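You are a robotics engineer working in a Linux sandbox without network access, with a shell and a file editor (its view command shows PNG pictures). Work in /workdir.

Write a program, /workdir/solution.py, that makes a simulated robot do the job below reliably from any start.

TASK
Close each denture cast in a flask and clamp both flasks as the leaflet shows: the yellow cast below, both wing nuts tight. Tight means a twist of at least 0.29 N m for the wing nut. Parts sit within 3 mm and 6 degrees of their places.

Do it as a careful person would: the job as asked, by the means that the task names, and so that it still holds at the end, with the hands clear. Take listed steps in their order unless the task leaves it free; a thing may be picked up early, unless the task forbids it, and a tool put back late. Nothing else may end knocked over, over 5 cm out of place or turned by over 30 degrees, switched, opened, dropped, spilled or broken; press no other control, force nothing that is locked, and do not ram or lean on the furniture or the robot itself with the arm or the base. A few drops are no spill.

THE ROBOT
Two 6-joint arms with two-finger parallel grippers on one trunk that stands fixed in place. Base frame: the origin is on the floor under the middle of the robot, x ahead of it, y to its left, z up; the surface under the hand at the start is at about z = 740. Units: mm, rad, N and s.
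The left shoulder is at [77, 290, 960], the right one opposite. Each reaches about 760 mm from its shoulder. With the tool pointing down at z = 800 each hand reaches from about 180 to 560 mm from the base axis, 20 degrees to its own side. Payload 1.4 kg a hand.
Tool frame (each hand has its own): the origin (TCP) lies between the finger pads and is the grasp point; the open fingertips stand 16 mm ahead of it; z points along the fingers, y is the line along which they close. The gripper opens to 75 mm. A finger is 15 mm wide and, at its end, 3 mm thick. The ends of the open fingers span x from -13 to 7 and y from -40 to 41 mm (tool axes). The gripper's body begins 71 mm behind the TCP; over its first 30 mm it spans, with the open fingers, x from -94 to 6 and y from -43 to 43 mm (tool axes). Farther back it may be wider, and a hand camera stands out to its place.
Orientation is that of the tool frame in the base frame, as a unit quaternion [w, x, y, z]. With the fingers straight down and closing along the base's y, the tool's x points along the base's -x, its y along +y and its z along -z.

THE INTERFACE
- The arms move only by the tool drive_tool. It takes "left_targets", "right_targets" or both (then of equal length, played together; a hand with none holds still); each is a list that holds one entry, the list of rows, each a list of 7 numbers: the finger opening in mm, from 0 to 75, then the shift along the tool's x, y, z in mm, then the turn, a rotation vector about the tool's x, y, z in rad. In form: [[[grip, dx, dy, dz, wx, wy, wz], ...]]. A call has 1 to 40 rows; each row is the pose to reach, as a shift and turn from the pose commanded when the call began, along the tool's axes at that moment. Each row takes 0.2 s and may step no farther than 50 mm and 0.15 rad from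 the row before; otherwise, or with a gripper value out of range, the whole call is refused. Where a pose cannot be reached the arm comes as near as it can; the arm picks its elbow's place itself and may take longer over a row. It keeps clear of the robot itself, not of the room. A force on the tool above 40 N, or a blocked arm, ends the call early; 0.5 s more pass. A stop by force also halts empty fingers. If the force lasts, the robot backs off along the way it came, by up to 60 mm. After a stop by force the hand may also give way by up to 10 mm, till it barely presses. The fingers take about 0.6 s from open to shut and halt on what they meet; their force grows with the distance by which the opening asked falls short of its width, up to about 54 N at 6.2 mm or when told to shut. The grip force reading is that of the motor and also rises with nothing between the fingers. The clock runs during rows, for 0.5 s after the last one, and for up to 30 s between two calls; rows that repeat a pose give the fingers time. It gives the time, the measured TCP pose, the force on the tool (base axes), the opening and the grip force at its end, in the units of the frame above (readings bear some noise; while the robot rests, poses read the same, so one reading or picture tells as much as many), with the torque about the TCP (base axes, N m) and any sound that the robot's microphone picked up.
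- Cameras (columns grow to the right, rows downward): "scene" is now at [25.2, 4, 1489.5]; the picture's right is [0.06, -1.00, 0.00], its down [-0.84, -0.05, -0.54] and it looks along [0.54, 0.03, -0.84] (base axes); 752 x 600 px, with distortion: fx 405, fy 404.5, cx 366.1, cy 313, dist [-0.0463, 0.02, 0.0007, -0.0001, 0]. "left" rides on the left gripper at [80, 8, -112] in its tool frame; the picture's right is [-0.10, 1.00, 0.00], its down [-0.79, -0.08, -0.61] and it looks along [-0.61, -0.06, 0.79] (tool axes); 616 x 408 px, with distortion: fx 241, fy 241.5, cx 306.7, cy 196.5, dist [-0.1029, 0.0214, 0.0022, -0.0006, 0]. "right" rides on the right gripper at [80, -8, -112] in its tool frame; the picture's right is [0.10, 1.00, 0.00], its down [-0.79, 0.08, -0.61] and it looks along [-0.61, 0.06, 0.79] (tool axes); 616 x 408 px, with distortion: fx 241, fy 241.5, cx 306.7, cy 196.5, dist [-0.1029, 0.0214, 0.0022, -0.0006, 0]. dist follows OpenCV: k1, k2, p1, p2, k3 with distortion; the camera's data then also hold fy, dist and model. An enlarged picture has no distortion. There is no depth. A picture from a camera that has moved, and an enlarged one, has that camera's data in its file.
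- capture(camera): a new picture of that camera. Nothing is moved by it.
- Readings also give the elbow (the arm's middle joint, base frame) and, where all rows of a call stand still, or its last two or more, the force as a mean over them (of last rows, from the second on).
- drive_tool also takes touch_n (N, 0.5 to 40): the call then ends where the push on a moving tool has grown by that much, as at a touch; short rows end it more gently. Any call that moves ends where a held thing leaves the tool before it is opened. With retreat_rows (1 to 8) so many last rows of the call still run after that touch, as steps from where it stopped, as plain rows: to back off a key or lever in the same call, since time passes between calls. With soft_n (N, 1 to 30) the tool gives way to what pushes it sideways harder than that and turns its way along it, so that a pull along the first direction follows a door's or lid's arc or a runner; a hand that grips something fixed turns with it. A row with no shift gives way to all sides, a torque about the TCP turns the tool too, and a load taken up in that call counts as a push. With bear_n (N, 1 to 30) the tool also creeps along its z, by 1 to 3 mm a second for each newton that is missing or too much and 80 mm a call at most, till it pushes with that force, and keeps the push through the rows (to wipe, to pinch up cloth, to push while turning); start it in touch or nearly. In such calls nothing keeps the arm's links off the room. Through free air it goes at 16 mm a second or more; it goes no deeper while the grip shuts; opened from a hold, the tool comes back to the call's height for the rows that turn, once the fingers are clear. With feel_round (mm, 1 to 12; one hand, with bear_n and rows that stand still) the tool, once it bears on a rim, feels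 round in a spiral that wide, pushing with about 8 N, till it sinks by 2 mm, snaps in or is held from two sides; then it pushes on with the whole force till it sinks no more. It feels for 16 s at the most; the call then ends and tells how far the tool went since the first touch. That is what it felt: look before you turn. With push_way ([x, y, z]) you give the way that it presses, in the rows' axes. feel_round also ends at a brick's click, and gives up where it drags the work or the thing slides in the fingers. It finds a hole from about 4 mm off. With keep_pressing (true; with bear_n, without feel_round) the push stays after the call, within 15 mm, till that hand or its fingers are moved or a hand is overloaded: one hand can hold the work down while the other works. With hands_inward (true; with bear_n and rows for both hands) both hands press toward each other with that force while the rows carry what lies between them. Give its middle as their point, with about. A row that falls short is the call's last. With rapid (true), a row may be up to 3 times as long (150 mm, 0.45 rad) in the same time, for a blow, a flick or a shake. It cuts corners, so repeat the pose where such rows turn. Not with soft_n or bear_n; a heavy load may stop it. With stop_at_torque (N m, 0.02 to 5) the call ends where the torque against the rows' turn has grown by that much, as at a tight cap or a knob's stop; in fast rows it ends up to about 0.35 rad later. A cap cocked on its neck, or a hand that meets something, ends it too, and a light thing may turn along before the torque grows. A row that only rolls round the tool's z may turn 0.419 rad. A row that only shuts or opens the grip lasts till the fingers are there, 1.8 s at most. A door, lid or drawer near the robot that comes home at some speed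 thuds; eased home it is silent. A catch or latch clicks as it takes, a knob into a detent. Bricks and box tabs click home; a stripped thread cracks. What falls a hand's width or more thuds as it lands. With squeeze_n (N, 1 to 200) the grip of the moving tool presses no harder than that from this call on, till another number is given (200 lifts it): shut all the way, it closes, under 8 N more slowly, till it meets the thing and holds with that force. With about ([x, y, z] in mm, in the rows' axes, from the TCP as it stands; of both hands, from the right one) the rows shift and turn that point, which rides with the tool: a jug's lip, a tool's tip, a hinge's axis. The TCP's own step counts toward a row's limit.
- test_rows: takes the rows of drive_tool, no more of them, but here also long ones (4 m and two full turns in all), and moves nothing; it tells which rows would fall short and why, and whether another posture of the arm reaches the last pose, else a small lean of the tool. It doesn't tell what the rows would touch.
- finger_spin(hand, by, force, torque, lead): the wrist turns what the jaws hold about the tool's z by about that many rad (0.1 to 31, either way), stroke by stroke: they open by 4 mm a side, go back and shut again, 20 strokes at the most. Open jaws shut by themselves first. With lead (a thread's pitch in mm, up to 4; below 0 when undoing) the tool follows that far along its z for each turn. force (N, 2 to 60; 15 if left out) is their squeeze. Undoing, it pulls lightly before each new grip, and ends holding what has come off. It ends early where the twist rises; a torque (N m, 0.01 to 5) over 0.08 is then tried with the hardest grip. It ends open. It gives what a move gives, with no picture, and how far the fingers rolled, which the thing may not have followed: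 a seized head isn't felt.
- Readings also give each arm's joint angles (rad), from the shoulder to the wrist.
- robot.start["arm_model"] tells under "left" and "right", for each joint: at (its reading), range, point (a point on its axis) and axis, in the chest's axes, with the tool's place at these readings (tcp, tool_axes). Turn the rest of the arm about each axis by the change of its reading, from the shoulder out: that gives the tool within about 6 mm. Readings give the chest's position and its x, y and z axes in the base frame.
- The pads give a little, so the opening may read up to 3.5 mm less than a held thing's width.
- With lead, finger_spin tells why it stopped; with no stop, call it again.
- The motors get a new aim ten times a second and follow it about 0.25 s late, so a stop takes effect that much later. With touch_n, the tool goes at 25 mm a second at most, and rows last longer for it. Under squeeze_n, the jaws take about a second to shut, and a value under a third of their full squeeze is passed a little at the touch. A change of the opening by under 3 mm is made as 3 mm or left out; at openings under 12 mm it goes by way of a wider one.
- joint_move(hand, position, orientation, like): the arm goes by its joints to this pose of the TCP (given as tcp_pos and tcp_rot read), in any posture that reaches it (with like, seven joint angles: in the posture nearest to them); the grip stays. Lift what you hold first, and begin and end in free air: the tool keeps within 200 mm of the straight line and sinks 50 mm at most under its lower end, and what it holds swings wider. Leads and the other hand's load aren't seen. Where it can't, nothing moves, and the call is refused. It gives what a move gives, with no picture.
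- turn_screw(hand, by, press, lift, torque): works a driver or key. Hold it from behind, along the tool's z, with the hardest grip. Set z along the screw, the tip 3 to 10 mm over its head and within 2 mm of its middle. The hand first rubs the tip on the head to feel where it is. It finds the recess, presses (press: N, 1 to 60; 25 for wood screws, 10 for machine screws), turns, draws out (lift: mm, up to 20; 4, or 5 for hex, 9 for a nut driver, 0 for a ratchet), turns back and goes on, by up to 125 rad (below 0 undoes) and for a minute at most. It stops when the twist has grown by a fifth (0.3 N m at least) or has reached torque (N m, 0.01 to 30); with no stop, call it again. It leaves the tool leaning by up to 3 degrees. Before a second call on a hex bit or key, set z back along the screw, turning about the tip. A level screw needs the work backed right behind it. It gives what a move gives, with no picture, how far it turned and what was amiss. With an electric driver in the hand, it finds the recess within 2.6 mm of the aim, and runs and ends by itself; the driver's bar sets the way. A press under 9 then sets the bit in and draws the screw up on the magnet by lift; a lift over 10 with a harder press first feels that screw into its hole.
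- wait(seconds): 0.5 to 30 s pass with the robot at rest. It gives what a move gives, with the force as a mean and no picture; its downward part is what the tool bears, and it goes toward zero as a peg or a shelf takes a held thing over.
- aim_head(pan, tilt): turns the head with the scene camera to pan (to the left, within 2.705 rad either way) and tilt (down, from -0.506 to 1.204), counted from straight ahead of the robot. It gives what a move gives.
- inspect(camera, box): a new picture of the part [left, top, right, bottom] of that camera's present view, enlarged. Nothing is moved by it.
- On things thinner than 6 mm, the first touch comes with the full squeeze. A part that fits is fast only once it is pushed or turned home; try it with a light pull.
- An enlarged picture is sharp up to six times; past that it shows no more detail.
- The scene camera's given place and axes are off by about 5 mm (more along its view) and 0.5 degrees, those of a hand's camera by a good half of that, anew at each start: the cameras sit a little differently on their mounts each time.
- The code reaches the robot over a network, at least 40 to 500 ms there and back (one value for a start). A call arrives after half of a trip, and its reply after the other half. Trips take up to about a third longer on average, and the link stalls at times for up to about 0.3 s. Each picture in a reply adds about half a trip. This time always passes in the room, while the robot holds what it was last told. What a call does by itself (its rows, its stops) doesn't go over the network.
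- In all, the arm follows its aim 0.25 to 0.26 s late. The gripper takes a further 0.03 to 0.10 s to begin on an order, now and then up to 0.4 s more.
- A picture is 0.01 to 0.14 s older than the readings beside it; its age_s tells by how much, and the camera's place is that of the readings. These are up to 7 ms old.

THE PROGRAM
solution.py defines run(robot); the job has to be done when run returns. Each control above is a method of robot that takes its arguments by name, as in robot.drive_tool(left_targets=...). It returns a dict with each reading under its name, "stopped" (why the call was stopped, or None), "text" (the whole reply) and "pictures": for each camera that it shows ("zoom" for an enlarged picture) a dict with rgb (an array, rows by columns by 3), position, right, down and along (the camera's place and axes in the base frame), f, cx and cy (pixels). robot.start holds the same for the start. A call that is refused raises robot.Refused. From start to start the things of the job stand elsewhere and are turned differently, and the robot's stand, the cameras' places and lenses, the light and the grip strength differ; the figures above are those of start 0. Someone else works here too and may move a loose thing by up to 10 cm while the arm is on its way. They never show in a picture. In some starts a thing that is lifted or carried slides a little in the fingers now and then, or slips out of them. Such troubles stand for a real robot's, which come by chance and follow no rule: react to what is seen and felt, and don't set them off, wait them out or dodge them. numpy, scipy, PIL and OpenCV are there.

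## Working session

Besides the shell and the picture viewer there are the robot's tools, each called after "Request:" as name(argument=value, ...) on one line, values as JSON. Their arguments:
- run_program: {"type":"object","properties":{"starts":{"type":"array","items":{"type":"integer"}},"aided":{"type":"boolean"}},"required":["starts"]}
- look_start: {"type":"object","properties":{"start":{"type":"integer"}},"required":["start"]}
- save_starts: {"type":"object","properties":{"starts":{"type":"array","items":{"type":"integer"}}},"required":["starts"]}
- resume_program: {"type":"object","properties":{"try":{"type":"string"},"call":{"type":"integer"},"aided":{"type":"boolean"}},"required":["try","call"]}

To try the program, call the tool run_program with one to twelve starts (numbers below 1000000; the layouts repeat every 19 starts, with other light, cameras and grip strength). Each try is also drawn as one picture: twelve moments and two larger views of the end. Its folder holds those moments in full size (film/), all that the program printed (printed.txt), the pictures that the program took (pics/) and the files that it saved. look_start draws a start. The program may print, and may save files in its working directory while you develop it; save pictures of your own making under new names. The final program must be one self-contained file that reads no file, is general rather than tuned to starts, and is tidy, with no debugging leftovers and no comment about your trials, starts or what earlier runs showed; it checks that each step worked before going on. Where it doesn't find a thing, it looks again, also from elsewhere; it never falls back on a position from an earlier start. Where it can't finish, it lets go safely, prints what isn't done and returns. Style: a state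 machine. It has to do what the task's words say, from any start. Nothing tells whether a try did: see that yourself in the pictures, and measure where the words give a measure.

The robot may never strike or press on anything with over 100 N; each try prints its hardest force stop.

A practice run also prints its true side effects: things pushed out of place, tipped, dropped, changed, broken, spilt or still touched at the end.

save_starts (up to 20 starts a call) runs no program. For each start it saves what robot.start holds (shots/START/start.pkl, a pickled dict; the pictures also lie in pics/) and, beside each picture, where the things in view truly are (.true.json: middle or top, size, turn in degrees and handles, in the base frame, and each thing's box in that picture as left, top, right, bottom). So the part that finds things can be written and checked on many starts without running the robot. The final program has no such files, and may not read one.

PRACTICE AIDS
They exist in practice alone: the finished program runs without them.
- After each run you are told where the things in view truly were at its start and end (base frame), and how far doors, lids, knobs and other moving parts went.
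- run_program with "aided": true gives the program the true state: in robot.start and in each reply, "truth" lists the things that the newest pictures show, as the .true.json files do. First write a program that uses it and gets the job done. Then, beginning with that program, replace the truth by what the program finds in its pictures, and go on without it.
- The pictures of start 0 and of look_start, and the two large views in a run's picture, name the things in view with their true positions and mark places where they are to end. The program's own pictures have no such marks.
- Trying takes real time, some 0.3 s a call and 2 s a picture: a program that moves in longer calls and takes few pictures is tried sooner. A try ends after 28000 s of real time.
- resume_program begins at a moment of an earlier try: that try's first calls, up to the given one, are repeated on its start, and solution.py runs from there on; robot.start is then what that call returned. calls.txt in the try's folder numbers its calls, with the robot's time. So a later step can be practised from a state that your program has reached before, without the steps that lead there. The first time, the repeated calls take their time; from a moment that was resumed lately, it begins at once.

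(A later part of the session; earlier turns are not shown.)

```bash
cd /workdir/dev; cat see.py eyes.py
```

```text
from room import *
# ---------------------------------------------------------------- finding parts on the table

CELL = 2.5
GRID = np.stack(np.meshgrid(np.arange(150, 900, CELL), np.arange(-800, 650, CELL), indexing='ij'), -1)
WITHIN_REACH = np.min([norm(GRID - (60, 300 * side), axis=2) for side in (1, -1)], 0) < 780
MAIN_COLOUR = {'clamp': SLATE, 'bottom': BRASS, 'ring': BRASS, 'lid': BRASS, 'yellow cast': GUM, 'blue cast': GUM,
               'plate': STEEL, 'yoke': RED, 'spring': GREEN, 'nut': (110, 110, 113)}
# The turn after which a part looks the same again.
PERIOD = {'plate': math.pi, 'yoke': math.pi, 'nut': math.pi, 'spring': 1e-3}
ON_TABLE = (0.1, 0.05, 0.05)


def disc(radius):
    n = 2 * int(radius / CELL) + 1
    return cv2.getStructuringElement(cv2.MORPH_ELLIPSE, (n, n))


def cell_of(xy):
    return tuple(np.clip(np.round((np.asarray(xy)[..., :2] - GRID[0, 0]) / CELL).astype(int), 0,
                         np.array(GRID.shape[:2]) - 1).T)


def from_above(views, known=()):
    """The table as seen from above, relative to the bench's colour; NaN where hidden or known."""
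    points = np.dstack([GRID, np.full(GRID.shape[:2], TABLE + 10)])
    above, nearest = np.full(points.shape, np.nan), np.full(GRID.shape[:2], np.inf)
    for view in views:
        pixels = view.project(points)
        seen = view.shows(pixels.reshape(-1, 2)).reshape(nearest.shape)
        rgb = view.sample(pixels)
        some = rgb[seen & WITHIN_REACH]
        if len(some) < 200:
            continue
        low, high = np.percentile(some.min(1), (60, 90))
        view.bench = np.median(some[(some.min(1) >= low) & (some.min(1) <= high)], 0)
        rgb /= view.bench
        light = cv2.morphologyEx(cv2.medianBlur(rgb.min(2) * seen, 5), cv2.MORPH_CLOSE, np.ones((41, 41)))
        rgb /= np.clip(cv2.blur(light, (15, 15)), 0.7, 1.2)[..., None]
        off_centre = np.where(seen, abs(pixels / view.size - 0.5).max(2), np.inf)
        better = off_centre < nearest
        above[better], nearest[better] = rgb[better], off_centre[better]
    covered = np.zeros(nearest.shape, np.uint8)
    for body in known:
        cloud = body.cloud[body.cloud[:, 2] < views[0].T[2, 3] - 60]
        covered[cell_of(views[0].on_level(views[0].project(cloud), TABLE + 10))] = 1
    above[ndimage.binary_fill_holes(cv2.dilate(covered, disc(9)))] = np.nan
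    return above


def unlike_bench(above):
    return np.clip(norm(contrast(200 * above, np.full(3, 200.0)), axis=2) / 0.12 - 0.5, 0, 1)


def candidates(above, kind):
    """Places where the part's colour shows with bare bench around it, the best first."""
    shape = SHAPES[kind]
    tint = contrast(200 * above, np.array(MAIN_COLOUR[kind]) * 0.9)
    hue = norm(contrast(np.array(MAIN_COLOUR[kind]), np.array(BENCH))[1:])
    unlike = np.nan_to_num(unlike_bench(above), nan=0.15)
    like = np.nan_to_num(np.exp(-norm(tint / (0.6, 0.2 + 0.6 * hue, 0.2 + 0.3 * hue), axis=2) ** 2)) * unlike
    half = shape.high[:2] - shape.middle[:2] + (0, 5)
    span = CELL * np.arange(-int(half.max() / CELL) - 12, int(half.max() / CELL) + 13)
    offsets = np.stack(np.meshgrid(span, span, indexing='ij'), -1)
    response = np.zeros(like.shape)
    for yaw in np.arange(0, math.pi, rad(15 if half[0] > 60 else 180)):
        beyond = norm(np.maximum(abs(offsets @ rot_z(yaw)[:2, :2]) - half + 10, 0), axis=2) - 10
        inner, outer = (beyond < 0) * 1.0, (abs(beyond - 20) < 8) * 1.0
        response = np.maximum(response, cv2.filter2D(like, -1, inner / inner.sum())
                              * (1 - 1.3 * cv2.filter2D(unlike, -1, outer / outer.sum())))
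    response = ndimage.gaussian_filter(response, 2)
    peaks = (response == ndimage.maximum_filter(response, int(1.5 * half[0] / CELL))) & (response > 0.04) & WITHIN_REACH
    return GRID[peaks][np.argsort(-response[peaks])]


def best_view(views, point):
    return min(views, key=lambda view: abs(view.project(point) / view.size - 0.5).max())


def filling(view, body, others):
    """The share of a body's area that shows in its colours."""
    pixels = view.project(body.cloud[::1 + len(body.shape.cloud) // 400])
    _, colour = trace(view, [body, *others], pixels)
    seen = view.sample(pixels[None])[0] / view.bench * BENCH
    hue = norm(contrast(colour, np.array(BENCH))[:, 1:], axis=1)[:, None]
    tolerance = (0.2, 0.1, 0.1) + 0.4 * hue + (colour.max(1, keepdims=True) < 140) * (0.3, 0, 0)
    return float(np.mean(np.exp(-norm(contrast(seen, colour) / tolerance, axis=1) ** 2) * view.shows(pixels)))


def match(view, kind, xy, others, reach=16.0):
    """The best fit of an upright part near a place, with the share of its edges that show."""
    shape = FROM_AFAR[kind]
    grain = norm(view.T[:3, 3] - (*xy, TABLE)) / view.f
    scale = int(2 ** np.clip(round(math.log2(min(4.0, shape.radius / 10) / grain)), 0, 3))
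    steps = np.arange(-reach, reach + 1, 3.0)
    steps = np.stack(np.meshgrid(steps, steps, 0), -1).reshape(-1, 3)
    found = []
    for yaw in np.arange(0, PERIOD.get(kind, 2 * math.pi), rad(12) if shape.radius < 70 else rad(6)):
        body = Body(kind, flat(*xy, yaw) @ shift(*-shape.middle[:2]), shape)
        edges = Edges(view, body, (), 150)
        if len(edges) > 8:
            score = edges.score(view.project(apply(body.T, edges.points)[:, None] + steps), scale)
            body.move(shift(*steps[score.argmax()]) @ body.T)
            found.append((score.max() / (edges.weights.sum() + 3), body))
    fits = []
    for _, body in sorted(found, key=lambda item: -item[0])[:4]:
        sweep([(view, body)], body, information((2, 2, *ON_TABLE, 5)), others, 200)
        refine([(view, body)], {body: (levelled(body.T), information((5, 5, 3, 0.1, 0.1, 5)))}, others, (3, 2))
        share, seen = support([(view, body)], others)
        fits.append((share * seen / (seen + 3) * math.sqrt(filling(view, body, others)), Body(kind, body.T)))
    return max(fits, key=lambda fit: fit[0], default=(0, None))


def levelled(T, z=TABLE):
    return flat(T[0, 3], T[1, 3], yaw_of(T), z)


def overlap(body, others):
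    return any(body.shape.hull.distance(apply(inv(body.T), other.cloud)) < -4 for other in others)


def search(views, kinds, known):
    """Finds parts of these kinds, one for each entry, apart from the known ones."""
    above = from_above(views, known)
    fits = []
    for kind in dict.fromkeys(kinds):
        rivals = sum(MAIN_COLOUR[other] == MAIN_COLOUR[kind] for other in kinds)
        for xy in candidates(above, kind)[:rivals + 3]:
            fits.append(match(best_view(views, np.array([*xy, TABLE])), kind, xy, known))
    found, wanted = [], list(kinds)
    for share, body in sorted(fits, key=lambda fit: -fit[0]):
        if body: body.share = share  #DBG
        if share > 0.42 and body.kind in wanted and not overlap(body, [*known, *found]):
            wanted.remove(body.kind)
            found.append(body)
    search.fits = fits  #DBG
    return found


def tidy_up(views, bodies):
    """Fits the head camera and the parts together, with the parts flat on the table."""
    camera = views[0].camera
    priors = {body: (levelled(body.T), information((20, 20, *ON_TABLE, 10))) for body in bodies}
    priors[camera] = (camera.T, information((3, 3, 7, 0.5, 0.5, 0.3)))
    refine([(best_view(views, body.middle), body) for body in bodies], priors, bodies, (3, 3, 2))
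    for body in bodies:
        body.move(levelled(body.T))


def chart(views, bodies):
    """How far each cell lies within the free table, and points on what else stands there."""
    above = from_above(views, bodies)
    unlike = unlike_bench(above)
    bare = cv2.morphologyEx(np.uint8(unlike < 0.3), cv2.MORPH_OPEN, disc(20))
    for body in bodies:
        cv2.circle(bare, tuple(int(k) for k in cell_of(body.middle)[::-1]), int(0.5 * body.shape.radius / CELL), 1, -1)
    labels, _ = ndimage.label(cv2.dilate(bare, disc(30)))
    bare &= labels == np.bincount(labels[bare > 0]).argmax()
    table = cv2.fillConvexPoly(np.zeros_like(bare), cv2.convexHull(cv2.findNonZero(bare)), 1)
    marked = cv2.morphologyEx(np.uint8(unlike > 0.6) & cv2.erode(table, disc(12)), cv2.MORPH_CLOSE, np.ones((15, 15)))
    marked = cv2.morphologyEx(marked, cv2.MORPH_OPEN, np.ones((13, 37)))
    rim = GRID[(marked > cv2.erode(marked, disc(3))) & (GRID[..., 0] > 500)]
    rim = thinned(level(rim, 0), 12)[:, :2]
    eye = views[0].T[:2, 3]
    leaning = [level(rim + 0.2 * z * unit(rim - eye), TABLE + z) for z in range(0, 280, 14)]
    return CELL * ndimage.distance_transform_edt(np.pad(table & ~marked, 1))[1:-1, 1:-1], np.vstack(leaning)
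from see import *
# ---------------------------------------------------------------- what is known, and how it is kept true

# The leaflet's steps: the part, the height of its seat, and how far above that its guide begins.
STEPS = [('bottom', 13.7, 4), ('yellow cast', 19.7, 7), ('ring', 35.6, 5), ('lid', 62.3, 5),
         ('bottom', 72.8, 0), ('blue cast', 78.8, 7), ('ring', 94.7, 5), ('lid', 121.4, 5),
         ('plate', 131.9, 63.9), ('spring', 141.7, 54.1), ('spring', 141.7, 54.1), ('yoke', 171.7, 24.1),
         ('nut', 192.6, 3.2), ('nut', 192.6, 3.2)]


class Bench:
    """The table: the clamp with what rides on it, the loose parts, and the room between them."""

    def __init__(self):
        self.clamp, self.loose = None, []
        self.free, self.tall = None, np.empty((0, 3))

    @property
    def stack(self):
        return [self.clamp, *self.clamp.riders] if self.clamp else []

    @property
    def bodies(self):
        return self.stack + self.loose

    def cloud(self, *without):
        return np.vstack([SHOULDER_PLATE, self.tall] + [body.cloud for body in self.bodies if body not in without])

    def missing(self):
        kinds = ['clamp'] + [kind for kind, _, _ in STEPS]
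        for body in self.bodies:
            kinds.remove(body.kind)
        return kinds

    def add(self, bodies):
        for body in bodies:
            if body.kind == 'clamp':
                self.clamp = body
            else:
                self.loose.append(body)


def track(view, body, scene, spread):
    """Follows a body that may have shifted on the table; false if the view shows that it is gone."""
    pairs, before = [(view, one) for one in [body, *body.riders]], body.T
    if support(pairs, scene)[1] < 10:
        return True
    info = information((spread, spread, *ON_TABLE, spread))
    sweep(pairs, body, info, scene, int(150 * spread))
    refine(pairs, {body: (body.T, information((spread, spread, 2, 0.1, 0.1, spread)))}, scene, (3, 2))
    share, _ = support(pairs, scene)
    step = gap(body.T, before) * (1, 1, 0, 0, 0, 1)
    body.move(nudged(before, step) if share > 0.45 else before)
    return share > 0.45


class Eyes:
    """Takes pictures, and corrects the bench and the arms by them."""

    def __init__(self, robot, bench):
        self.robot, self.bench = robot, bench
        self.lenses = dict(robot.start['pictures'])
        self.head, self.head_error = robot.start['head pan, tilt'], np.eye(4)

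    def whole(self, name, camera):
        return View(self.robot.capture(camera=name)['pictures'][name], camera)

    def enlarged(self, name, camera, points, margin=10):
        lens = self.lenses[name]
        local, size = apply(inv(camera.T), points), np.array(lens['rgb'].shape[1::-1])
        xy = np.clip(local[:, :2] / np.maximum(local[:, 2:], 10), -1.3, 1.3)
        square = (xy ** 2).sum(1, keepdims=True)
        k1, k2 = (0, 0) if lens.get('dist') is None else lens['dist'][:2]
        pixels = (lens['cx'], lens['cy']) + lens['f'] * xy * (1 + k1 * square + k2 * square ** 2)
        low = np.clip(pixels.min(0) - margin, 0, size - 70)
        high = np.clip(pixels.max(0) + margin, low + 70, size)
        box = [int(edge) for edge in (*low, *high)]
        return View(self.robot.inspect(camera=name, box=box)['pictures']['zoom'], camera)

    def survey(self, turn=0.0):
        """Goes over the table with the head's camera; the arms must be out of its way."""
        bench, stated = self.bench, stated_pose(self.lenses['scene'])
        if turn:
            self.robot.aim_head(pan=self.head[0] + turn, tilt=self.head[1])
            stated = stated_pose(self.robot.capture(camera='scene')['pictures']['scene'])
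        camera = Frame(stated @ self.head_error)
        views = [self.enlarged('scene', camera, block(260, 800, y - 260, y + 260, TABLE, TABLE)) for y in (-500, -90, 320)]
        if turn:
            self.robot.aim_head(pan=self.head[0], tilt=self.head[1])
        if bench.clamp:
            view = best_view(views, bench.clamp.middle)
            if not any(track(view, bench.clamp, bench.bodies, spread) for spread in (5, 15, 40)) and not bench.clamp.riders:
                bench.clamp = None
        bench.loose = [part for part in bench.loose if track(best_view(views, part.middle), part, bench.bodies, 5)]
        bench.add(search(views, bench.missing(), bench.bodies))
        if bench.free is None and bench.bodies:
            tidy_up(views, bench.bodies)
            self.head_error = inv(stated) @ camera.T
            bench.free, bench.tall = chart(views, bench.bodies)
        for view in views: shot('survey', view, bench.bodies)  #DBG
        log('survey missing', bench.missing())  #DBG

    def hand(self, arm):
        """The hand's camera where the readings put it, with the hand's bodies as its riders."""
        tool = arm.tool()
        riders = [Body('finger', tool @ shift(y=sign * arm.opening / 2), FINGERS[sign]) for sign in FINGERS]
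        riders.append(Body('palm', tool, PALM))
        if arm.held:
            arm.held.move(tool @ arm.hold)
            riders.append(arm.held)
        return Frame(tool @ arm.mount, riders)

    def calibrate(self, arm):
        """Finds how the camera sits on its hand, from the open fingers."""
        camera = self.hand(arm)
        fingers, camera.riders = camera.riders[:2], []
        view = self.enlarged(arm.name, camera, apply(arm.tool(), block(-8, 8, -45, 45, -25, 22)), 12)
        pairs, info = [(view, finger) for finger in fingers], information((1.7, 1.7, 1.7, 0.2, 0.2, 0.2))
        priors = {camera: (camera.T, info)}
        sweep(pairs, camera, info, fingers)
        refine(pairs, priors, fingers, (6, 4, 3))
        log('calibrate', deg(gap(inv(arm.tool()) @ camera.T, arm.mount)), support(pairs, fingers)); shot('fingers', view, fingers)  #DBG
        if support(pairs, fingers)[0] > 0.4:
            arm.mount = inv(arm.tool()) @ camera.T

    def locate(self, arm, view, bodies, loose=()):
        """Fits a hand's camera to the bodies; those in loose may have shifted a little."""
        camera, (T, covariance, _) = view.camera, arm.camera()
        scene, pairs = self.bench.bodies + camera.riders, [(view, body) for body in bodies]
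        for widening in (1, 3, 9):
            camera.move(T)
            info = np.linalg.inv(covariance + widening * np.linalg.inv(information((1.5, 1.5, 1, 0.3, 0.3, 0.3))))
            sweep(pairs, camera, info, scene, 1200, 240)
            copies = {body: body.T for body in loose}
            priors = {camera: (T, np.linalg.inv(widening * covariance))}
            priors.update({body: (body.T, information((1.5, 1.5, *ON_TABLE, 1.5))) for body in loose})
            H = refine(pairs, priors, scene, (4, 3, 2), 300)
            share, seen = support(pairs, scene)
            log(f'  locate {arm.name[0]} w{widening} f{view.f:.0f} share {share:.2f} seen {seen:.0f}', deg(gap(camera.T, T)))  #DBG
            if share > 0.4 and seen > 12:
                arm.learn(camera.T, np.linalg.inv(H)[:6, :6] / widening)
                return True
            for body, before in copies.items():
                body.move(before)
        camera.move(T)
        return False

    def look_around(self, arm, part=None):
        """Takes a hand's bearings from all it sees, and follows a part that is not where it was."""
        bench, view = self.bench, self.whole(arm.name, self.hand(arm))
        near = [body for body in bench.bodies
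                if norm(body.middle - view.T[:3, 3]) < 420 and view.shows(view.project(body.cloud[::20])).any()]
        found = self.locate(arm, view, near, [body for body in near if body in bench.loose])
        if part and not track(view, part, bench.bodies + view.camera.riders, 4):
            found = False
            if part in bench.loose:
                bench.loose.remove(part)
                bench.add(search([view], [part.kind], bench.bodies + view.camera.riders))
        shot('around', view, bench.bodies + view.camera.riders)  #DBG
        return found

    def look_at(self, arm, bodies, points):
        """Takes a hand's bearings from these bodies in a close view of the points."""
        view = self.enlarged(arm.name, self.hand(arm), points)
        found = self.locate(arm, view, bodies)
        shot('at', view, self.bench.bodies + view.camera.riders)  #DBG
        return view if found else None

    def overlook(self, arm):
        """Takes a hand's bearings from how the head's camera shows its load over the clamp."""
        stack, hand, (T, covariance, _) = self.bench.stack, self.hand(arm), arm.camera()
        head = Frame(stated_pose(self.lenses['scene']) @ self.head_error)
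        view = self.enlarged('scene', head, np.vstack([arm.held.cloud, stack[0].cloud]), 4)
        scene, seat, load = self.bench.bodies + hand.riders, [(view, body) for body in stack], [(view, arm.held)]
        priors = {hand: (T, np.linalg.inv(covariance)), head: (head.T, information((2, 2, 5, 0.15, 0.15, 0.3)))}
        sweep(seat, head, priors[head][1], scene)
        sweep(load, hand, priors[hand][1] / 4, scene)
        H = refine(seat + load, priors, scene, (4, 3, 2), 300)
        log('  overlook', deg(gap(hand.T, T)), support(seat, scene), support(load, scene)); shot('over', view, scene)  #DBG
        if min(support(seat, scene)[0], support(load, scene)[0]) < 0.2:
            return False
        arm.learn(hand.T, np.linalg.inv(H)[:6, :6])
        return True

    def feel_out(self, arm, view):
        """Fits the held part in its hand; false if the view does not show it there."""
        part, tool = arm.held, view.T @ inv(arm.mount)
        scene, pairs = self.bench.bodies + view.camera.riders, [(view, arm.held)]
        lever = np.cross(np.eye(3), tool[:3, 3] - part.T[:3, 3]).T
        at_tool = np.kron(np.eye(2), tool[:3, :3].T) @ np.block([[np.eye(3), lever], [np.zeros((3, 3)), np.eye(3)]])
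        for spread in (1, 2.5, 5):
            part.move(tool @ arm.hold)
            info = at_tool.T @ information(spread * np.array((1.5, 0.7, 1.5, 1.2, 2, 1.2))) @ at_tool
            sweep(pairs, part, info, scene)
            refine(pairs, {part: (tool @ arm.hold, info)}, scene, (4, 3, 2))
            share, seen = support(pairs, scene)
            log(f'  held s{spread} share {share:.2f} seen {seen:.0f}', deg(gap(inv(tool) @ part.T, arm.hold)))  #DBG
            if share > 0.5:
                arm.hold = inv(tool) @ part.T
                shot('held', view, scene)  #DBG
                return True
        shot('unheld', view, scene)  #DBG
        return False

    def judge(self, view, part, spreads=(1.2, 3, 7), shares=1.0, enough=0.5):
        """Fits a part that was let go; false if the view does not show it near its pose."""
        scene, pairs, before = self.bench.bodies + view.camera.riders, [(view, part)], part.T
        for spread in spreads:
            part.move(before)
            info = information(spread * np.ones(6) * shares)
            sweep(pairs, part, info, scene)
            refine(pairs, {part: (before, info)}, scene, (4, 3, 2))
            share, seen = support(pairs, scene)
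            log(f'  judge s{spread} share {share:.2f} seen {seen:.0f}', deg(gap(part.T, before)))  #DBG
            if share > enough:
                shot('judge', view, scene)  #DBG
                return True
        part.move(before)
        return False


def shot(name, view, bodies):  #DBG
    import pickle  #DBG
    DBG['n'] += 1  #DBG
    log(f'  shot {DBG["n"]} {name}')  #DBG
    pickle.dump((cv2.imencode('.jpg', view.rgb.astype(np.uint8), [1, 95])[1], view.f, view.centre, view.T, [(b.kind, b.T, b.shape is FINGERS[1] or (b.kind == 'finger' and b.shape.middle[1] > 0)) for b in bodies], DBG.get('truth')), open(f's{DBG["n"]:03d}.pkl', 'wb'))  #DBG

def truth_near(p):  #DBG
    t = min(DBG.get('truth') or [], key=lambda t: norm(np.array(t.get('centre', (0, 0, 0))) - p), default=None)  #DBG
    return t and ('TRUE', t['name'], t['centre'], t['yaw'], t['tilt'], t['foot_top_z'])  #DBG
```

```bash
cd /workdir/dev; cat room.py parts.py geo.py
```

```text
from arm import *
# ---------------------------------------------------------------- room to move


def block(x0, x1, y0, y1, z0, z1):
    return [(x, y, z) for x in (x0, x1) for y in (y0, y1) for z in (z0, z1)]


FINGER_CORNERS = FINGERS[1].faces.reshape(-1, 3)
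FINGER_TIP = Hull(FINGER_CORNERS[FINGER_CORNERS[:, 2] > -15])
FINGER_ROOT = Hull(np.vstack([FINGER_CORNERS[FINGER_CORNERS[:, 2] < -14], block(-90, 6, 0, 24, -71, -62)]))
HOUSING = [Hull(block(-94, 6, -43, 43, -101, -64)),
           Hull(np.vstack([circle(32, z, -44, n=8) for z in (-100, -200)] + [block(-95, -73, -25, 25, -115, -100)]))]
CAMERAS = {side: [Hull(apply(pose(rot_y(-0.66), (80, 8 * side, -112)), block(-14, 14, -14, 14, -20, 6))),
                  Hull(block(-20, -10, -6, 6, -132, -118) + block(75, 85, 8 * side - 6, 8 * side + 6, -132, -118))]
           for side in (1, -1)}
LINK_RADIUS = 48.0
PALM = solid(Shape(), [outline(rectangle(52, 48), z) - (44, 0, 0) for z in (-100, -55)], BLACK).finish()
SHOULDER_PLATE = np.mgrid[110:153:14, -415:416:10, 870:895:12].reshape(3, -1).T.astype(float)


def hand_points(arm, T, opening):
    """Corners of the hand, to stand for it as an obstacle."""
    finger = FINGERS[1].cloud[::3] + (0, opening / 2, 0)
    rest = [hull.corners for hull in HOUSING + CAMERAS[arm.side]]
    middles = [(corners[:, None] + corners).reshape(-1, 3) / 2 for corners in rest]
    return apply(T, np.vstack([finger, finger * (1, -1, 1)] + middles))


def finger_room(T, opening, cloud):
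    """The distance from the fingertips to the nearest of the points."""
    local = apply(inv(T), cloud)
    local[:, 1] = abs(local[:, 1]) - opening / 2
    return FINGER_TIP.distance(local)


def hand_room(side, T, opening, cloud):
    """The distance from the hand above its fingertips to the points and to the table."""
    local = apply(inv(T), cloud)
    local = local[norm(local - (-20, 0, -100), axis=1) < 190]
    hulls = HOUSING + CAMERAS[side]
    room = min(hull.distance(local) for hull in hulls)
    corners = np.vstack([hull.corners for hull in hulls] + [block(-90, 6, -opening / 2 - 24, opening / 2 + 24, -71, -62)])
    local[:, 1] = abs(local[:, 1]) - opening / 2
    return min(room, FINGER_ROOT.distance(local) + 3, apply(T, corners)[:, 2].min() - TABLE)


def link_room(side, q, cloud):
    """The distance from the forearm and the wrist to the points."""
    (_, elbow, forearm, wrist), _ = links(side, q)
    outward = rot_z(q[0]) @ rot_y(q[1] + q[2] + q[3] - math.pi)[:, 0]
    cloud = cloud[cloud[:, 2] > min(forearm[2], wrist[2], wrist[2] + 45 * outward[2]) - LINK_RADIUS - 40]
    room = 60.0
    for a, b in ((elbow, forearm), (forearm, wrist), (wrist, wrist + 45 * outward)):
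        along = np.clip((cloud - a) @ (b - a) / ((b - a) @ (b - a)), 0, 1)
        room = min(room, norm(cloud - a - along[:, None] * (b - a), axis=1).min(initial=999) - LINK_RADIUS)
    return room


def travel_room(arm, q, cloud):
    """The distance from the arm, and from what it holds, to the points and to the table."""
    T = arm.tool(q)
    cloud = cloud[(cloud[:, 2] > TABLE + 60) | (abs(cloud - T[:3, 3]).max(1) < (220 if T[2, 3] < TABLE + 170 else 0))]
    tips = apply(T, block(-6, 6, -arm.grip / 2 - 3, arm.grip / 2 + 3, 15, 16))
    opening = max(arm.grip, arm.opening)
    room = min(finger_room(T, opening, cloud), hand_room(arm.side, T, opening, cloud),
               link_room(arm.side, q, cloud), tips[:, 2].min() - TABLE)
    if arm.held:
        carried, hull = T @ arm.hold, arm.held.shape.hull
        room = min(room, hull.distance(apply(inv(carried), cloud)), apply(carried, hull.corners)[:, 2].min() - TABLE)
    return room


# ---------------------------------------------------------------- grasps


class Grasp:
    """A tool pose in a part's frame, with the part's width there and the opening to come and go with.

    The closing fingers may turn the part; closed is the tool's pose after that.
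    """

    def __init__(self, spot, heading, pitch, width, play, cost=0.0, fit_to_place=True, turn=0.0):
        R = rot_z(heading) @ rot_y(-pitch) @ DOWN
        lowest = (FINGER_TIP.corners * (1, 0, 1) @ R[2]).min()
        self.T = pose(R, (*(spot[:2] - 10 * R[:2, 2]), spot[2] - lowest))
        self.closed, self.depth = pose(rot_z(-turn)) @ self.T, spot[2]
        self.width, self.opening = width, min(width + 2 * play, 75.0)
        self.pitch, self.cost = pitch, cost + 2.5 * abs(pitch)
        self.fit_to_place = fit_to_place and abs(pitch) < rad(25)


def pinches(kind):
    """Where a part can be pinched: fingertip spot, closing direction, width, play, cost, fitness for placing."""
    across, along = math.pi / 2, 0.0
    if kind in ('ring', 'bottom'):
        wall, z = (3.9, 17.0) if kind == 'ring' else (7.1, 14.5)
        for a, b in zip(FLASK, np.roll(FLASK, -1, 0)):
            length, way = norm(b - a), unit(b - a)
            inward = np.array([-way[1], way[0]])
            for offset in [] if length < 20 else [0] if length < 60 else [0, -10, 10, -20, 20]:
                spot = (a + b) / 2 + offset * way + wall / 2 * inward
                yield (*spot, z), math.atan2(inward[1], inward[0]), wall, 8, 0.4 * (length < 30) + abs(offset) / 50, True
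    elif kind == 'lid':
        yield (0, 0, 2), along, 14, 7.5, 0, True
        for sign in (1, -1):
            yield (38.4 * sign, 7, 2), along, 18.7, 8, 1, False
            yield (18 * sign, 28.4, 2), across, 24.8, 8, 1, False
    elif kind in ('plate', 'yoke'):
        for x in (0, -12, 12, -25, 25, -45, 45):
            yield (x, 0, 1.5), across, 48 if kind == 'plate' else 26, 10, abs(x) / 25, abs(x) < 20
    elif kind.endswith('cast'):
        yield (0, 13, 14.5), along, 61, 7, 0, True
        yield (0, -4.5, 14), across, 48, 9, 1.5, False
    elif kind == 'spring':
        for heading in np.arange(12) * math.pi / 12:
            yield (0, 0, 11), heading, 20.6, 10, 0, True
            yield (0, 0, 18), heading, 20.6, 10, 0.5, False
    elif kind == 'nut':
        yield (0, 0, 3), across, 20, 10, 0, True
        yield (0, 0, 13), along, 47.4, 9, 1, False
        for sign in (1, -1):
            yield (17 * sign, 0, 11), across, 4, 10, 0.7, False


def all_grasps(kind):
    for spot, closing, width, play, cost, fit in pinches(kind):
        for heading in (closing - math.pi / 2, closing + math.pi / 2):
            for pitch in np.radians([0, -10, 10, -20, 20, -30, 30, -38, 38, 44, 50, 55, 58]):
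                yield Grasp(np.array(spot, float), heading, pitch, width, play, cost, fit and (kind != 'nut' or not pitch))
    if kind == 'nut':
        for heading, askew, (pitch, z) in itertools.product((0, math.pi), np.radians([17, -17, 35, -35, 52, -52]),
                                                            ((rad(44), 3), (rad(50), 3), (rad(52), 5), (rad(54), 7.6))):
            turn = askew - np.clip(askew, -rad(18), rad(18))
            yield Grasp(np.array([0.0, 0, z]), heading + askew, pitch, 20, 10 + 15 * abs(turn), 1.5 + 2 * abs(turn), False, turn)


def grasps_of(kind):
    cloud = SHAPES[kind].cloud
    fitting = [grasp for grasp in all_grasps(kind)
               if finger_room(grasp.T, grasp.opening, cloud[cloud[:, 2] > grasp.depth - 0.5]) > 1
               and hand_room(1, shift(z=TABLE) @ grasp.T, grasp.opening, cloud + TABLE * UP) > 3]
    return sorted(fitting, key=lambda grasp: grasp.cost)


GRASPS = {kind: grasps_of(kind) for kind in SHAPES if kind != 'clamp'}


from mdl import *
# Each part stands on z = 0.  The flask's flat back faces +y, and the posts stand on the x axis.

FLASK = mirrored([(15.9, -43.7), (35.8, -30.8), (47.7, 0.1), (47.7, 26.5), (38.1, 40.8)])
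CAST = mirrored([(0, -30.5), (20.4, -23.1), (33.4, 12.8), (25.9, 27.8)])
POSTS = (-68.0, 68.0)
POST_TOP = 196.0


def flask(z, grow=0.0):
    return outline(FLASK, z, grow, 8.7)


def clamp_shape():
    shape = solid(Shape(), [outline(rectangle(85.8, 55.5), z, 0, 11.2) for z in (0, 13.4)], SLATE)
    shape.loft([flask(13.4, 6.2), flask(17.4, 6.2), flask(17.4, 3.6), flask(14.1, 0.9), flask(13.4, 0.9)], SLATE)
    for x in POSTS:
        solid(shape, [circle(4.85, 13.4, x), circle(4.85, 192.3, x), circle(4.1, 192.3, x), circle(4.1, 195.6, x)],
              STEEL, mute=(3,))
    return shape.finish()


def bottom_shape():
    loops = [flask(0), flask(21.8), flask(21.8, -4.1), flask(26.7, -5.8), flask(26.7, -7.1), flask(12.5, -7.1)]
    return solid(Shape(), loops, [BRASS] * 6 + [PLASTER]).finish()


def ring_shape():
    return tube(Shape(), [flask(0), flask(31.8), flask(31.8, -3.75), flask(0, -3.75)], BRASS).finish()


def lid_shape():
    window = np.clip(flask(0)[:, :2], (-29, -16), (29, 16))
    shape = tube(Shape(), [flask(0, -4.6), flask(5.2, -3.9), flask(5.2), flask(10.5), level(window, 10.5),
                           level(window, 5.2)], BRASS)
    return solid(shape, [outline(rectangle(7, 16), z) for z in (5.2, 10.5)], BRASS).finish()


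def bar_shape(width, height, rounding, colour):
    shape = solid(Shape(), [outline(rectangle(83, width / 2), z, 0, rounding) for z in (0, height)], colour)
    for x in POSTS:
        shape.loft([circle(r, height + 0.05, x) for r in (6.7, 5.7, 0)], [colour, tuple(0.35 * np.array(colour))])
    return shape.finish()


def spring_shape():
    loops = [circle(r, z) for r, z in ((8.6, 0), (10.1, 2), (10.1, 28), (8.6, 30), (8.1, 30), (6.6, 28), (6.6, 0))]
    colours = [GREEN] * 4 + [(48, 88, 58), (36, 70, 44), GREEN]
    return tube(Shape(), loops, colours, smooth=(0, 1, 2, 3, 4, 6)).finish(1.5)


def nut_shape(top, smooth):
    """Bright steel: its top is light when seen from the side, and dark where it mirrors the hand."""
    shape = solid(Shape(), [circle(9.9, 0), circle(9.9, 12.25), circle(5.25, 12.25), circle(5.25, 0.5)],
                  [STEEL, STEEL, top, (110, 110, 110), (61, 61, 61)], smooth=smooth)
    x, z = np.array([(9.2, 1.3), (17.1, 5.6), (23.7, 17.2), (22.2, 22.7), (15.6, 22.2), (8.9, 11.5)]).T
    for sign in (1, -1):
        solid(shape, [np.column_stack([sign * x, np.full(6, sign * y), z]) for y in (1.95, -1.95)], [STEEL, top, STEEL],
              smooth=(1, 2))
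    return shape.finish(1.5)


def arch(t):
    """A point of the row of teeth, with the ways along and across it."""
    along = unit(np.array([25.3 * math.cos(t), 46.9 * math.sin(t), 0]))
    return np.array([25.3 * math.sin(t), 24.9 - 46.9 * math.cos(t), 0]), along, np.cross(UP, along)


def cast_shape(colour):
    tiers = [outline(CAST, z, grow, 4) for z, grow in ((0, 0), (10.5, 0), (10.5, -2.8), (7.6, -2.8))]
    shape = solid(Shape(), tiers, colour, smooth=(3, 4))
    section = circle(1, 0, n=10)
    gum = [point + np.outer(6.55 * section[:, 0], across) + np.outer(14.5 + 6.75 * section[:, 1], UP)
           for point, _, across in map(arch, np.linspace(-1.58, 1.58, 15))]
    solid(shape, gum, GUM, smooth=range(2, 15))
    palate = np.array([arch(t)[0][:2] for t in np.linspace(-1.38, 1.38, 7)])
    solid(shape, [level(palate, 7.6), level(palate, 18.2)], GUM)
    teeth = [(0.16, 4.5, 2.4), (0.41, 3.5, 2.4), (0.64, 3.9, 3.2), (0.84, 4.1, 4), (1.03, 4.1, 4), (1.22, 4.9, 5), (1.42, 4.9, 5)]
    for t, length, width in teeth:
        z, height = (23, 4.6) if t < 0.7 else (21.3, 3.9)
        for point, along, across in (arch(t), arch(-t)):
            frame = pose(np.column_stack([length * along, width * across, height * UP]), point + z * UP)
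            crown = [apply(frame, circle(r, z, n=8)) for r, z in ((0.85, -0.7), (1.04, 0), (0.9, 0.6), (0.5, 1))]
            solid(shape, crown, TOOTH, smooth=range(9))
    return shape.finish()


def finger_shape(sign):
    """A finger in the tool's frame, its pad on y = 0."""
    sections = [(-62, -90, 4, 24, 16), (-48, -66, 4, 24, 14), (-38, -46.3, 4.1, 18.8, 10.6), (-14.1, -28.8, 7.6, 6.3, 5),
                (13.3, -9.9, 7, 1.7, 2.6), (16, -5, 4.7, 1.8, 1.8)]
    loops = [level(np.array([(back, 0), (front, 0), (front, sign * thick), (back, sign * thin)][::sign]), z)
             for z, back, front, thick, thin in sections]
    return solid(Shape(), loops, BLACK, smooth=range(9)).finish(1.5)


SHAPES = {'clamp': clamp_shape(), 'bottom': bottom_shape(), 'ring': ring_shape(), 'lid': lid_shape(),
          'yellow cast': cast_shape(YELLOW), 'blue cast': cast_shape(BLUE), 'plate': bar_shape(48, 9.7, 10, STEEL),
          'yoke': bar_shape(25.8, 11.6, 8.5, RED), 'spring': spring_shape(), 'nut': nut_shape((92, 92, 95), (1, 2))}
FROM_AFAR = {**SHAPES, 'nut': nut_shape(STEEL, ())}
FINGERS = {sign: finger_shape(sign) for sign in (1, -1)}


"""Packs two denture flasks and clamps them.  Units: mm, rad, N, s."""
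import itertools
import math

import cv2
import numpy as np
from scipy import ndimage
from scipy.sparse.csgraph import dijkstra
from scipy.spatial import ConvexHull, cKDTree
from scipy.spatial.transform import Rotation

# ---------------------------------------------------------------- poses

TABLE = 740.0
UP = np.array([0.0, 0.0, 1.0])
rad = math.radians
norm = np.linalg.norm


def rot(vector):
    return cv2.Rodrigues(np.asarray(vector, float))[0]


def rotvec(R):
    skew = np.array([R[2, 1] - R[1, 2], R[0, 2] - R[2, 0], R[1, 0] - R[0, 1]]) / 2
    sine, cosine = norm(skew), (np.trace(R) - 1) / 2
    if sine < 1e-6:
        return skew if cosine > 0 else cv2.Rodrigues(np.ascontiguousarray(R))[0].ravel()
    return skew * math.atan2(sine, cosine) / sine


def rot_x(a):
    c, s = math.cos(a), math.sin(a)
    return np.array([[1, 0, 0], [0, c, -s], [0, s, c]])


def rot_y(a):
    c, s = math.cos(a), math.sin(a)
    return np.array([[c, 0, s], [0, 1, 0], [-s, 0, c]])


def rot_z(a):
    c, s = math.cos(a), math.sin(a)
    return np.array([[c, -s, 0], [s, c, 0], [0, 0, 1]])


def pose(R=None, p=(0, 0, 0)):
    T = np.eye(4)
    if R is not None:
        T[:3, :3] = R
    T[:3, 3] = p
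    return T


def shift(x=0.0, y=0.0, z=0.0):
    return pose(None, (x, y, z))


def flat(x, y, yaw, z=TABLE):
    return pose(rot_z(yaw), (x, y, z))


def inv(T):
    return pose(T[:3, :3].T, -T[:3, :3].T @ T[:3, 3])


def apply(T, points):
    return np.asarray(points, float) @ T[:3, :3].T + T[:3, 3]


def nudged(T, step):
    """T shifted by step[:3] and turned about its own origin by step[3:], along the outer axes."""
    return pose(rot(step[3:]) @ T[:3, :3], T[:3, 3] + step[:3])


def gap(T, start):
    """The step that nudges start onto T."""
    return np.concatenate([T[:3, 3] - start[:3, 3], rotvec(T[:3, :3] @ start[:3, :3].T)])


def yaw_of(T):
    return math.atan2(T[1, 0] - T[0, 1], T[0, 0] + T[1, 1])


def tilt_of(T):
    return math.acos(np.clip(T[2, 2], -1, 1))


def wrap(a, period=2 * math.pi):
    return (a + period / 2) % period - period / 2


def unit(v):
    return v / np.maximum(norm(v, axis=-1, keepdims=True), 1e-9)


DBG = {'n': 0}  #DBG
np.set_printoptions(linewidth=200, suppress=True, precision=1, floatmode='fixed')  #DBG
def log(*a):  #DBG
    import time  #DBG
    t = DBG.setdefault('t0', time.time())  #DBG
    f = DBG.get('f') or DBG.setdefault('f', open('log.txt', 'w', buffering=1))  #DBG
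    print(f"{time.time() - t:4.0f} c{DBG.get('calls', 0)}", *[round(x, 2) if isinstance(x, float) else x for x in a], file=f)  #DBG
def deg(g): return g * [1, 1, 1, 57.3, 57.3, 57.3]  #DBG
```

```bash
cd /workdir/dev; cat arm.py
```

```text
from vis import *
# ---------------------------------------------------------------- arms

DOWN = np.diag([-1.0, 1.0, -1.0])
WRIST_TO_TCP = np.array([44.0, 0.0, 166.3])
LOWEST = np.array([-2.3, -1.3, 0.45, -1.535, -1.535, -2.058])
HIGHEST = np.array([2.3, 2.05, 3.05, 1.535, 1.535, 2.058])
STIFFNESS = np.array([80.0, 80.0, 80.0, 10.0, 10.0, 10.0])
FRICTION = np.array([7.5, 27.0, 19.0, 19.0, 20.0, 16.0]) / 1000
PRELOAD = np.array([5.0, 0.0, 0.0, 8.0, 8.0, 7.0]) / 1000
SCATTER = np.array([1.8, 3.5, 3.0, 3.0, 2.0, 2.0]) / 1000
WEIGHT = {'bottom': 5.4, 'ring': 2.9, 'lid': 4.0, 'yellow cast': 1.2, 'blue cast': 1.2, 'plate': 5.5, 'yoke': 3.5}
# Spreads of an arm's errors: its joints' zeros, its base, its tool, and what changes with posture.
ARM_ERRORS = np.array([0.022] * 6 + [4.5] * 3 + [0.012] * 3 + [1.0] * 3 + [0.004] * 3 + [1.3, 1.3, 0.8] + [0.003] * 3)


def links(side, q):
    """Where shoulder, elbow, forearm's end and wrist are, and the tool's pose."""
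    swing, pitch = rot_z(q[0]), rot_y(q[1] + q[2] + q[3] - math.pi)
    shoulder = np.array([60.0, 300.0 * side, 960.0]) + 20 * swing[:, 0]
    elbow = shoulder + swing @ rot_y(q[1]) @ (0, 0, 264)
    forearm = elbow + swing @ rot_y(q[1] + q[2] - math.pi / 2) @ (245, 0, 60)
    wrist = forearm - 74 * swing @ pitch[:, 2]
    R = swing @ pitch @ rot_x(q[4]) @ rot_z(q[5]) @ DOWN
    return np.array([shoulder, elbow, forearm, wrist]), pose(R, wrist + R @ WRIST_TO_TCP)


def forward(side, q):
    return links(side, q)[1]


def inverse(side, T):
    """The joint angles for a tool pose, or None if it is too far."""
    x, y, z = T[:3, 3] - T[:3, :3] @ WRIST_TO_TCP - (60, 300 * side, 960)
    swing = math.atan2(y, x)
    M = rot_z(-swing) @ T[:3, :3] @ DOWN
    pitch = math.atan2(M[0, 2], M[2, 2])
    r, z = math.hypot(x, y) - 20 + 74 * math.sin(pitch), z + 74 * math.cos(pitch)
    upper, lower = 264, math.hypot(245, 60)
    cosine = (r * r + z * z - upper ** 2 - lower ** 2) / (2 * upper * lower)
    if abs(cosine) > 1:
        return None
    bend = math.acos(cosine)
    lean = math.atan2(r, z) - math.atan2(lower * math.sin(bend), upper + lower * cosine)
    elbow = bend + math.atan2(60, 245)
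    return np.array([swing, lean, elbow, wrap(pitch + math.pi - lean - elbow), math.asin(np.clip(-M[1, 2], -1, 1)),
                     math.atan2(M[1, 0], M[1, 1])])


def jacobian(side, q):
    T = forward(side, q)
    return np.column_stack([gap(forward(side, q + step), T) for step in 1e-5 * np.eye(6)]) / 1e-5


def leeway(q):
    """How far the joints are from their limits, with room left to overcome friction."""
    return -9.0 if q is None else float((np.minimum(q - LOWEST, HIGHEST - q) - FRICTION).min())


def stretch(q):
    """From 0 for a bent elbow to 1 for one so straight that it can't be steered well."""
    return min(max(1.0 - q[2], 0) / 0.35, 1.0)


class Arm:
    """An arm's readings, what is known of its errors and friction, and what it holds."""

    def __init__(self, name, start):
        self.name, self.side = name, 1 if name == 'left' else -1
        self.errors, self.doubt = np.zeros(len(ARM_ERRORS)), np.diag(ARM_ERRORS ** 2)
        self.q = None
        self.read(start)
        self.aim, self.grip = self.q.copy(), 75.0
        self.mount = inv(forward(self.side, self.q)) @ stated_pose(start['pictures'][name])
        self.friction, self.sag, self.load_sag = FRICTION.copy(), np.zeros(6), np.zeros(6)
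        self.held, self.hold = None, None

    def read(self, reply):
        angles = reply[self.name + '_joint angles']
        q = np.array([-self.side * angles[0], angles[1], angles[3], angles[4],
                      self.side * (angles[5] - math.pi / 2), self.side * angles[6]])
        J = jacobian(self.side, q)[:3]
        miss = reply[self.name + '_tcp_pos'] - forward(self.side, q)[:3, 3]
        q += J.T @ np.linalg.solve(J @ J.T + 2e4 * np.eye(3), miss)
        if self.q is not None:
            travel = norm(q - self.q)
            keep = np.ones(len(ARM_ERRORS))
            keep[18:] = math.exp(-travel / 1.5 - 0.05 * min(travel / 0.01, 1))
            self.errors *= keep
            self.doubt = self.doubt * np.outer(keep, keep) + np.diag((1 - keep ** 2) * ARM_ERRORS ** 2)
        self.q, self.opening = q, reply[self.name + '_opening']
        self.force = np.array(reply[self.name + '_ft_force'])
        self.torque = np.array(reply[self.name + '_wrist_torque'])

    def frames(self, errors):
        base = shift(60, 300 * self.side, 960)
        return nudged(base, errors[6:12]) @ inv(base), nudged(np.eye(4), errors[12:18])

    def tool(self, q=None, errors=None):
        """Where the tool truly is at these readings."""
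        errors = self.errors if errors is None else errors
        base, tip = self.frames(errors)
        return nudged(base @ forward(self.side, (self.q if q is None else q) + errors[:6]) @ tip, errors[18:])

    def joints(self, T):
        """The readings at which the tool truly has this pose, or None."""
        base, tip = self.frames(self.errors)
        q = inverse(self.side, inv(base) @ nudged(T, -self.errors[18:]) @ inv(tip))
        return None if q is None else q - self.errors[:6]

    def nearest(self, T):
        """Readings for a pose, with the fingers tipped outward as little as the reach demands; or None."""
        axis = np.cross(self.outward(T[:3, 3]), UP)
        tipped = (self.joints(nudged(T, np.r_[0, 0, 0, rad(pitch) * axis])) for pitch in np.arange(0, 12, 0.5))
        return next((q for q in tipped if q is not None and q[3] < HIGHEST[3] - 0.03 and q[2] > LOWEST[2] + 0.2), None)

    def outward(self, point):
        return unit((point - np.array([60, 300 * self.side, 0])) * (1, 1, 0))

    def camera(self, q=None):
        """The hand camera's pose, its covariance, and how it depends on the arm's errors."""
        T = self.tool(q) @ self.mount
        J = np.column_stack([gap(self.tool(q, self.errors + step) @ self.mount, T) / step.sum()
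                             for step in np.diag(0.01 * ARM_ERRORS)])
        return T, J @ self.doubt @ J.T, J

    def learn(self, T, covariance):
        """Takes in the camera's pose as fitted to a picture, with camera() as the prior."""
        _, before, J = self.camera()
        gain = self.doubt @ J.T @ np.linalg.inv(before)
        for _ in range(2):
            self.errors += gain @ gap(T, self.tool() @ self.mount)
        self.doubt -= gain @ (before - covariance) @ gain.T

    def motion(self, point, q=None):
        """How a point that rides with the tool shifts, and how the tool turns, with each joint."""
        q = self.q if q is None else q
        J = jacobian(self.side, q + self.errors[:6])
        J[:3] += np.cross(J[3:].T, point - self.tool(q)[:3, 3]).T
        return J

    def strain(self, force, point, q=None):
        """How far the commands must lead the joints for the tool to exert a force."""
        return self.motion(point, q)[:3].T @ force / 1000 / STIFFNESS

    def neutral(self, q):
        """The command that holds the arm and its load at these readings."""
        if not self.held:
            return q + self.sag
        middle = apply(self.tool(q) @ self.hold, self.held.shape.middle)
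        return q + self.sag + self.load_sag + self.strain(WEIGHT.get(self.held.kind, 0) * UP, middle, q)

    def aims(self, path):
        """The commands that make the joints follow a path of readings in spite of friction."""
        steps = np.diff(np.vstack([self.q, path]), axis=0)
        return np.array([self.neutral(q) for q in path]) + self.friction * np.sign(steps) * (abs(steps) > 1e-5)

    def adapt(self, start, path):
        """Learns sag and friction from where a free move has ended."""
        before = np.vstack([start, path])[-4:][0]
        way = np.sign(path[-1] - before) * (abs(path[-1] - before) > 0.002)
        miss = np.clip(path[-1] - self.q, -0.015, 0.015)
        sag = self.load_sag if self.held else self.sag
        sag[:] = np.clip(sag + 0.35 * miss * abs(way), -0.06, 0.06)
        self.friction = np.clip(self.friction + 0.2 * miss * way, 0.5 * FRICTION, 1.6 * FRICTION)


class Stopped(Exception):
    """A move ended early."""


class Drive:
    """Sends joint paths to the robot as rows."""

    def __init__(self, robot):
        self.robot = robot
        self.arms = [Arm(name, robot.start) for name in ('left', 'right')]
        for arm in self.arms:
            self.anchor(arm)

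    def note(self, reply):
        for arm in self.arms:
            arm.read(reply)
        return reply

    def anchor(self, arm):
        """Makes the commanded pose known, by commanding the pose that the arm has."""
        arm.aim = np.clip(arm.neutral(arm.q), LOWEST, HIGHEST)
        T = forward(arm.side, arm.aim)
        self.note(self.robot.joint_move(hand=arm.name, position=T[:3, 3].tolist(),
                                        orientation=np.roll(Rotation.from_matrix(T[:3, :3]).as_quat(), 1).tolist()))

    def send(self, aims, **options):
        """Plays the commands {arm: joint angles}, one a row, or more rows where a step is too long."""
        arms = list(aims)
        count = max(len(aims[arm]) for arm in arms)
        last, steps = np.array([arm.aim for arm in arms]), []
        for k in range(count):
            goal = np.clip([aims[arm][min(k, len(aims[arm]) - 1)] for arm in arms], LOWEST, HIGHEST)
            gaps = np.array([gap(forward(arm.side, a), forward(arm.side, b)) for arm, a, b in zip(arms, goal, last)])
            length = max(norm(gaps[:, :3], axis=1).max() / 44, norm(gaps[:, 3:], axis=1).max() / 0.12)
            n = 1 + int(length / (3 if options.get('rapid') else 1))
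            steps += list(np.linspace(last, goal, n + 1)[1:])
            last = goal
        while steps:
            origins = [inv(forward(arm.side, arm.aim)) for arm in arms]
            rows = []
            while steps and len(rows) < 40 and not (rows and norm(np.array(rows[-1])[:, 4:], axis=1).max() > 1.8):
                last = steps.pop(0)
                rows.append([[float(arm.grip), *gap(origin @ forward(arm.side, q), np.eye(4)).tolist()]
                             for arm, origin, q in zip(arms, origins, last)])
            targets = {arm.name + '_targets': [[row[k] for row in rows]] for k, arm in enumerate(arms)}
            reply = self.note(self.robot.drive_tool(**targets, **options))
            DBG['reply'] = reply  #DBG
            for arm, q in zip(arms, last):
                arm.aim = q
            if reply['stopped']:
                for arm in arms:
                    self.anchor(arm)
                raise Stopped(reply['stopped'])

    def follow(self, paths, free=True, **options):
        """Moves the arms along {arm: readings, one a row} and rests them there."""
        aims, starts = {}, {arm: arm.q for arm in paths}
        for arm, path in paths.items():
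            moving = arm.aims(path)
            aims[arm] = np.vstack([moving, moving[-1], arm.neutral(path[-1]) + PRELOAD])
            still = abs(path - arm.q).max(0) < 4e-4
            aims[arm][:, still] = arm.aim[still]
        self.send(aims, **options)
        for arm, path in paths.items():
            log(f'  f {arm.name[0]} n{len(path)}', (arm.q - path[-1]) * 1000, 'mm', gap(arm.tool(), arm.tool(path[-1]))[:3], arm.held and arm.held.kind, arm.force)  #DBG
            if free:
                arm.adapt(starts[arm], path)

    def grip(self, arms, opening, squeeze=200):
        for arm in arms:
            arm.grip = opening
        self.send({arm: [arm.aim] for arm in arms}, squeeze_n=squeeze)

    def relax(self, arms):
        self.send({arm: [arm.neutral(arm.q)] for arm in arms})


def eased(length, stride):
    """Shares of a way, one a row, that start and end gently."""
    count = int(length / stride + 2 * min(math.sqrt(length / stride), 1.5)) + 1
    speed = np.minimum(np.minimum(np.arange(1, count + 1), np.arange(count, 0, -1)), 3.0)
    return np.cumsum(speed) / speed.sum()


def swing(arm, start, goal):
    """A path that is straight in the joints."""
    a, b = forward(arm.side, start), forward(arm.side, goal)
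    step = gap(b, a)
    length = max(norm(step[:3]) / 40, norm(step[3:]) / 0.11, abs(goal - start).max() / 0.11)
    return start + np.outer(eased(length, 1), goal - start)


def reached(arm, poses, start=None):
    """The path through some tool poses, as far as the arm reaches."""
    path = [arm.q if start is None else start]
    for q in map(arm.nearest, poses):
        path.append(path[-1] if q is None else np.clip(q, LOWEST, HIGHEST))
    return np.array(path[1:])


def straight(arm, T, stride=15.0):
    """A path that is straight for the tool."""
    start = arm.tool()
    step = gap(T, start)
    return reached(arm, [nudged(start, share * step) for share in eased(norm(step[:3]) + 200 * norm(step[3:]), stride)])


def correction(q, J, miss, weights):
    """The step of as few joints as pays that removes a miss; J tells what each joint does to it."""
    scatter = SCATTER + 0.015 * stretch(q) * np.eye(6)[2]
    best, least = np.zeros(6), norm(weights @ miss) ** 2 - 1
    for choice in itertools.product((False, True), repeat=6):
        chosen = np.flatnonzero(choice)
        if len(chosen):
            A = weights @ J[:, chosen]
            step = np.linalg.solve(A.T @ A + 100 * np.eye(len(chosen)), A.T @ weights @ miss)
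            cost = norm(weights @ miss - A @ step) ** 2 + norm(A * scatter[chosen]) ** 2
            if cost < least:
                best, least = np.zeros(6), cost
                best[chosen] = step
    return best
```

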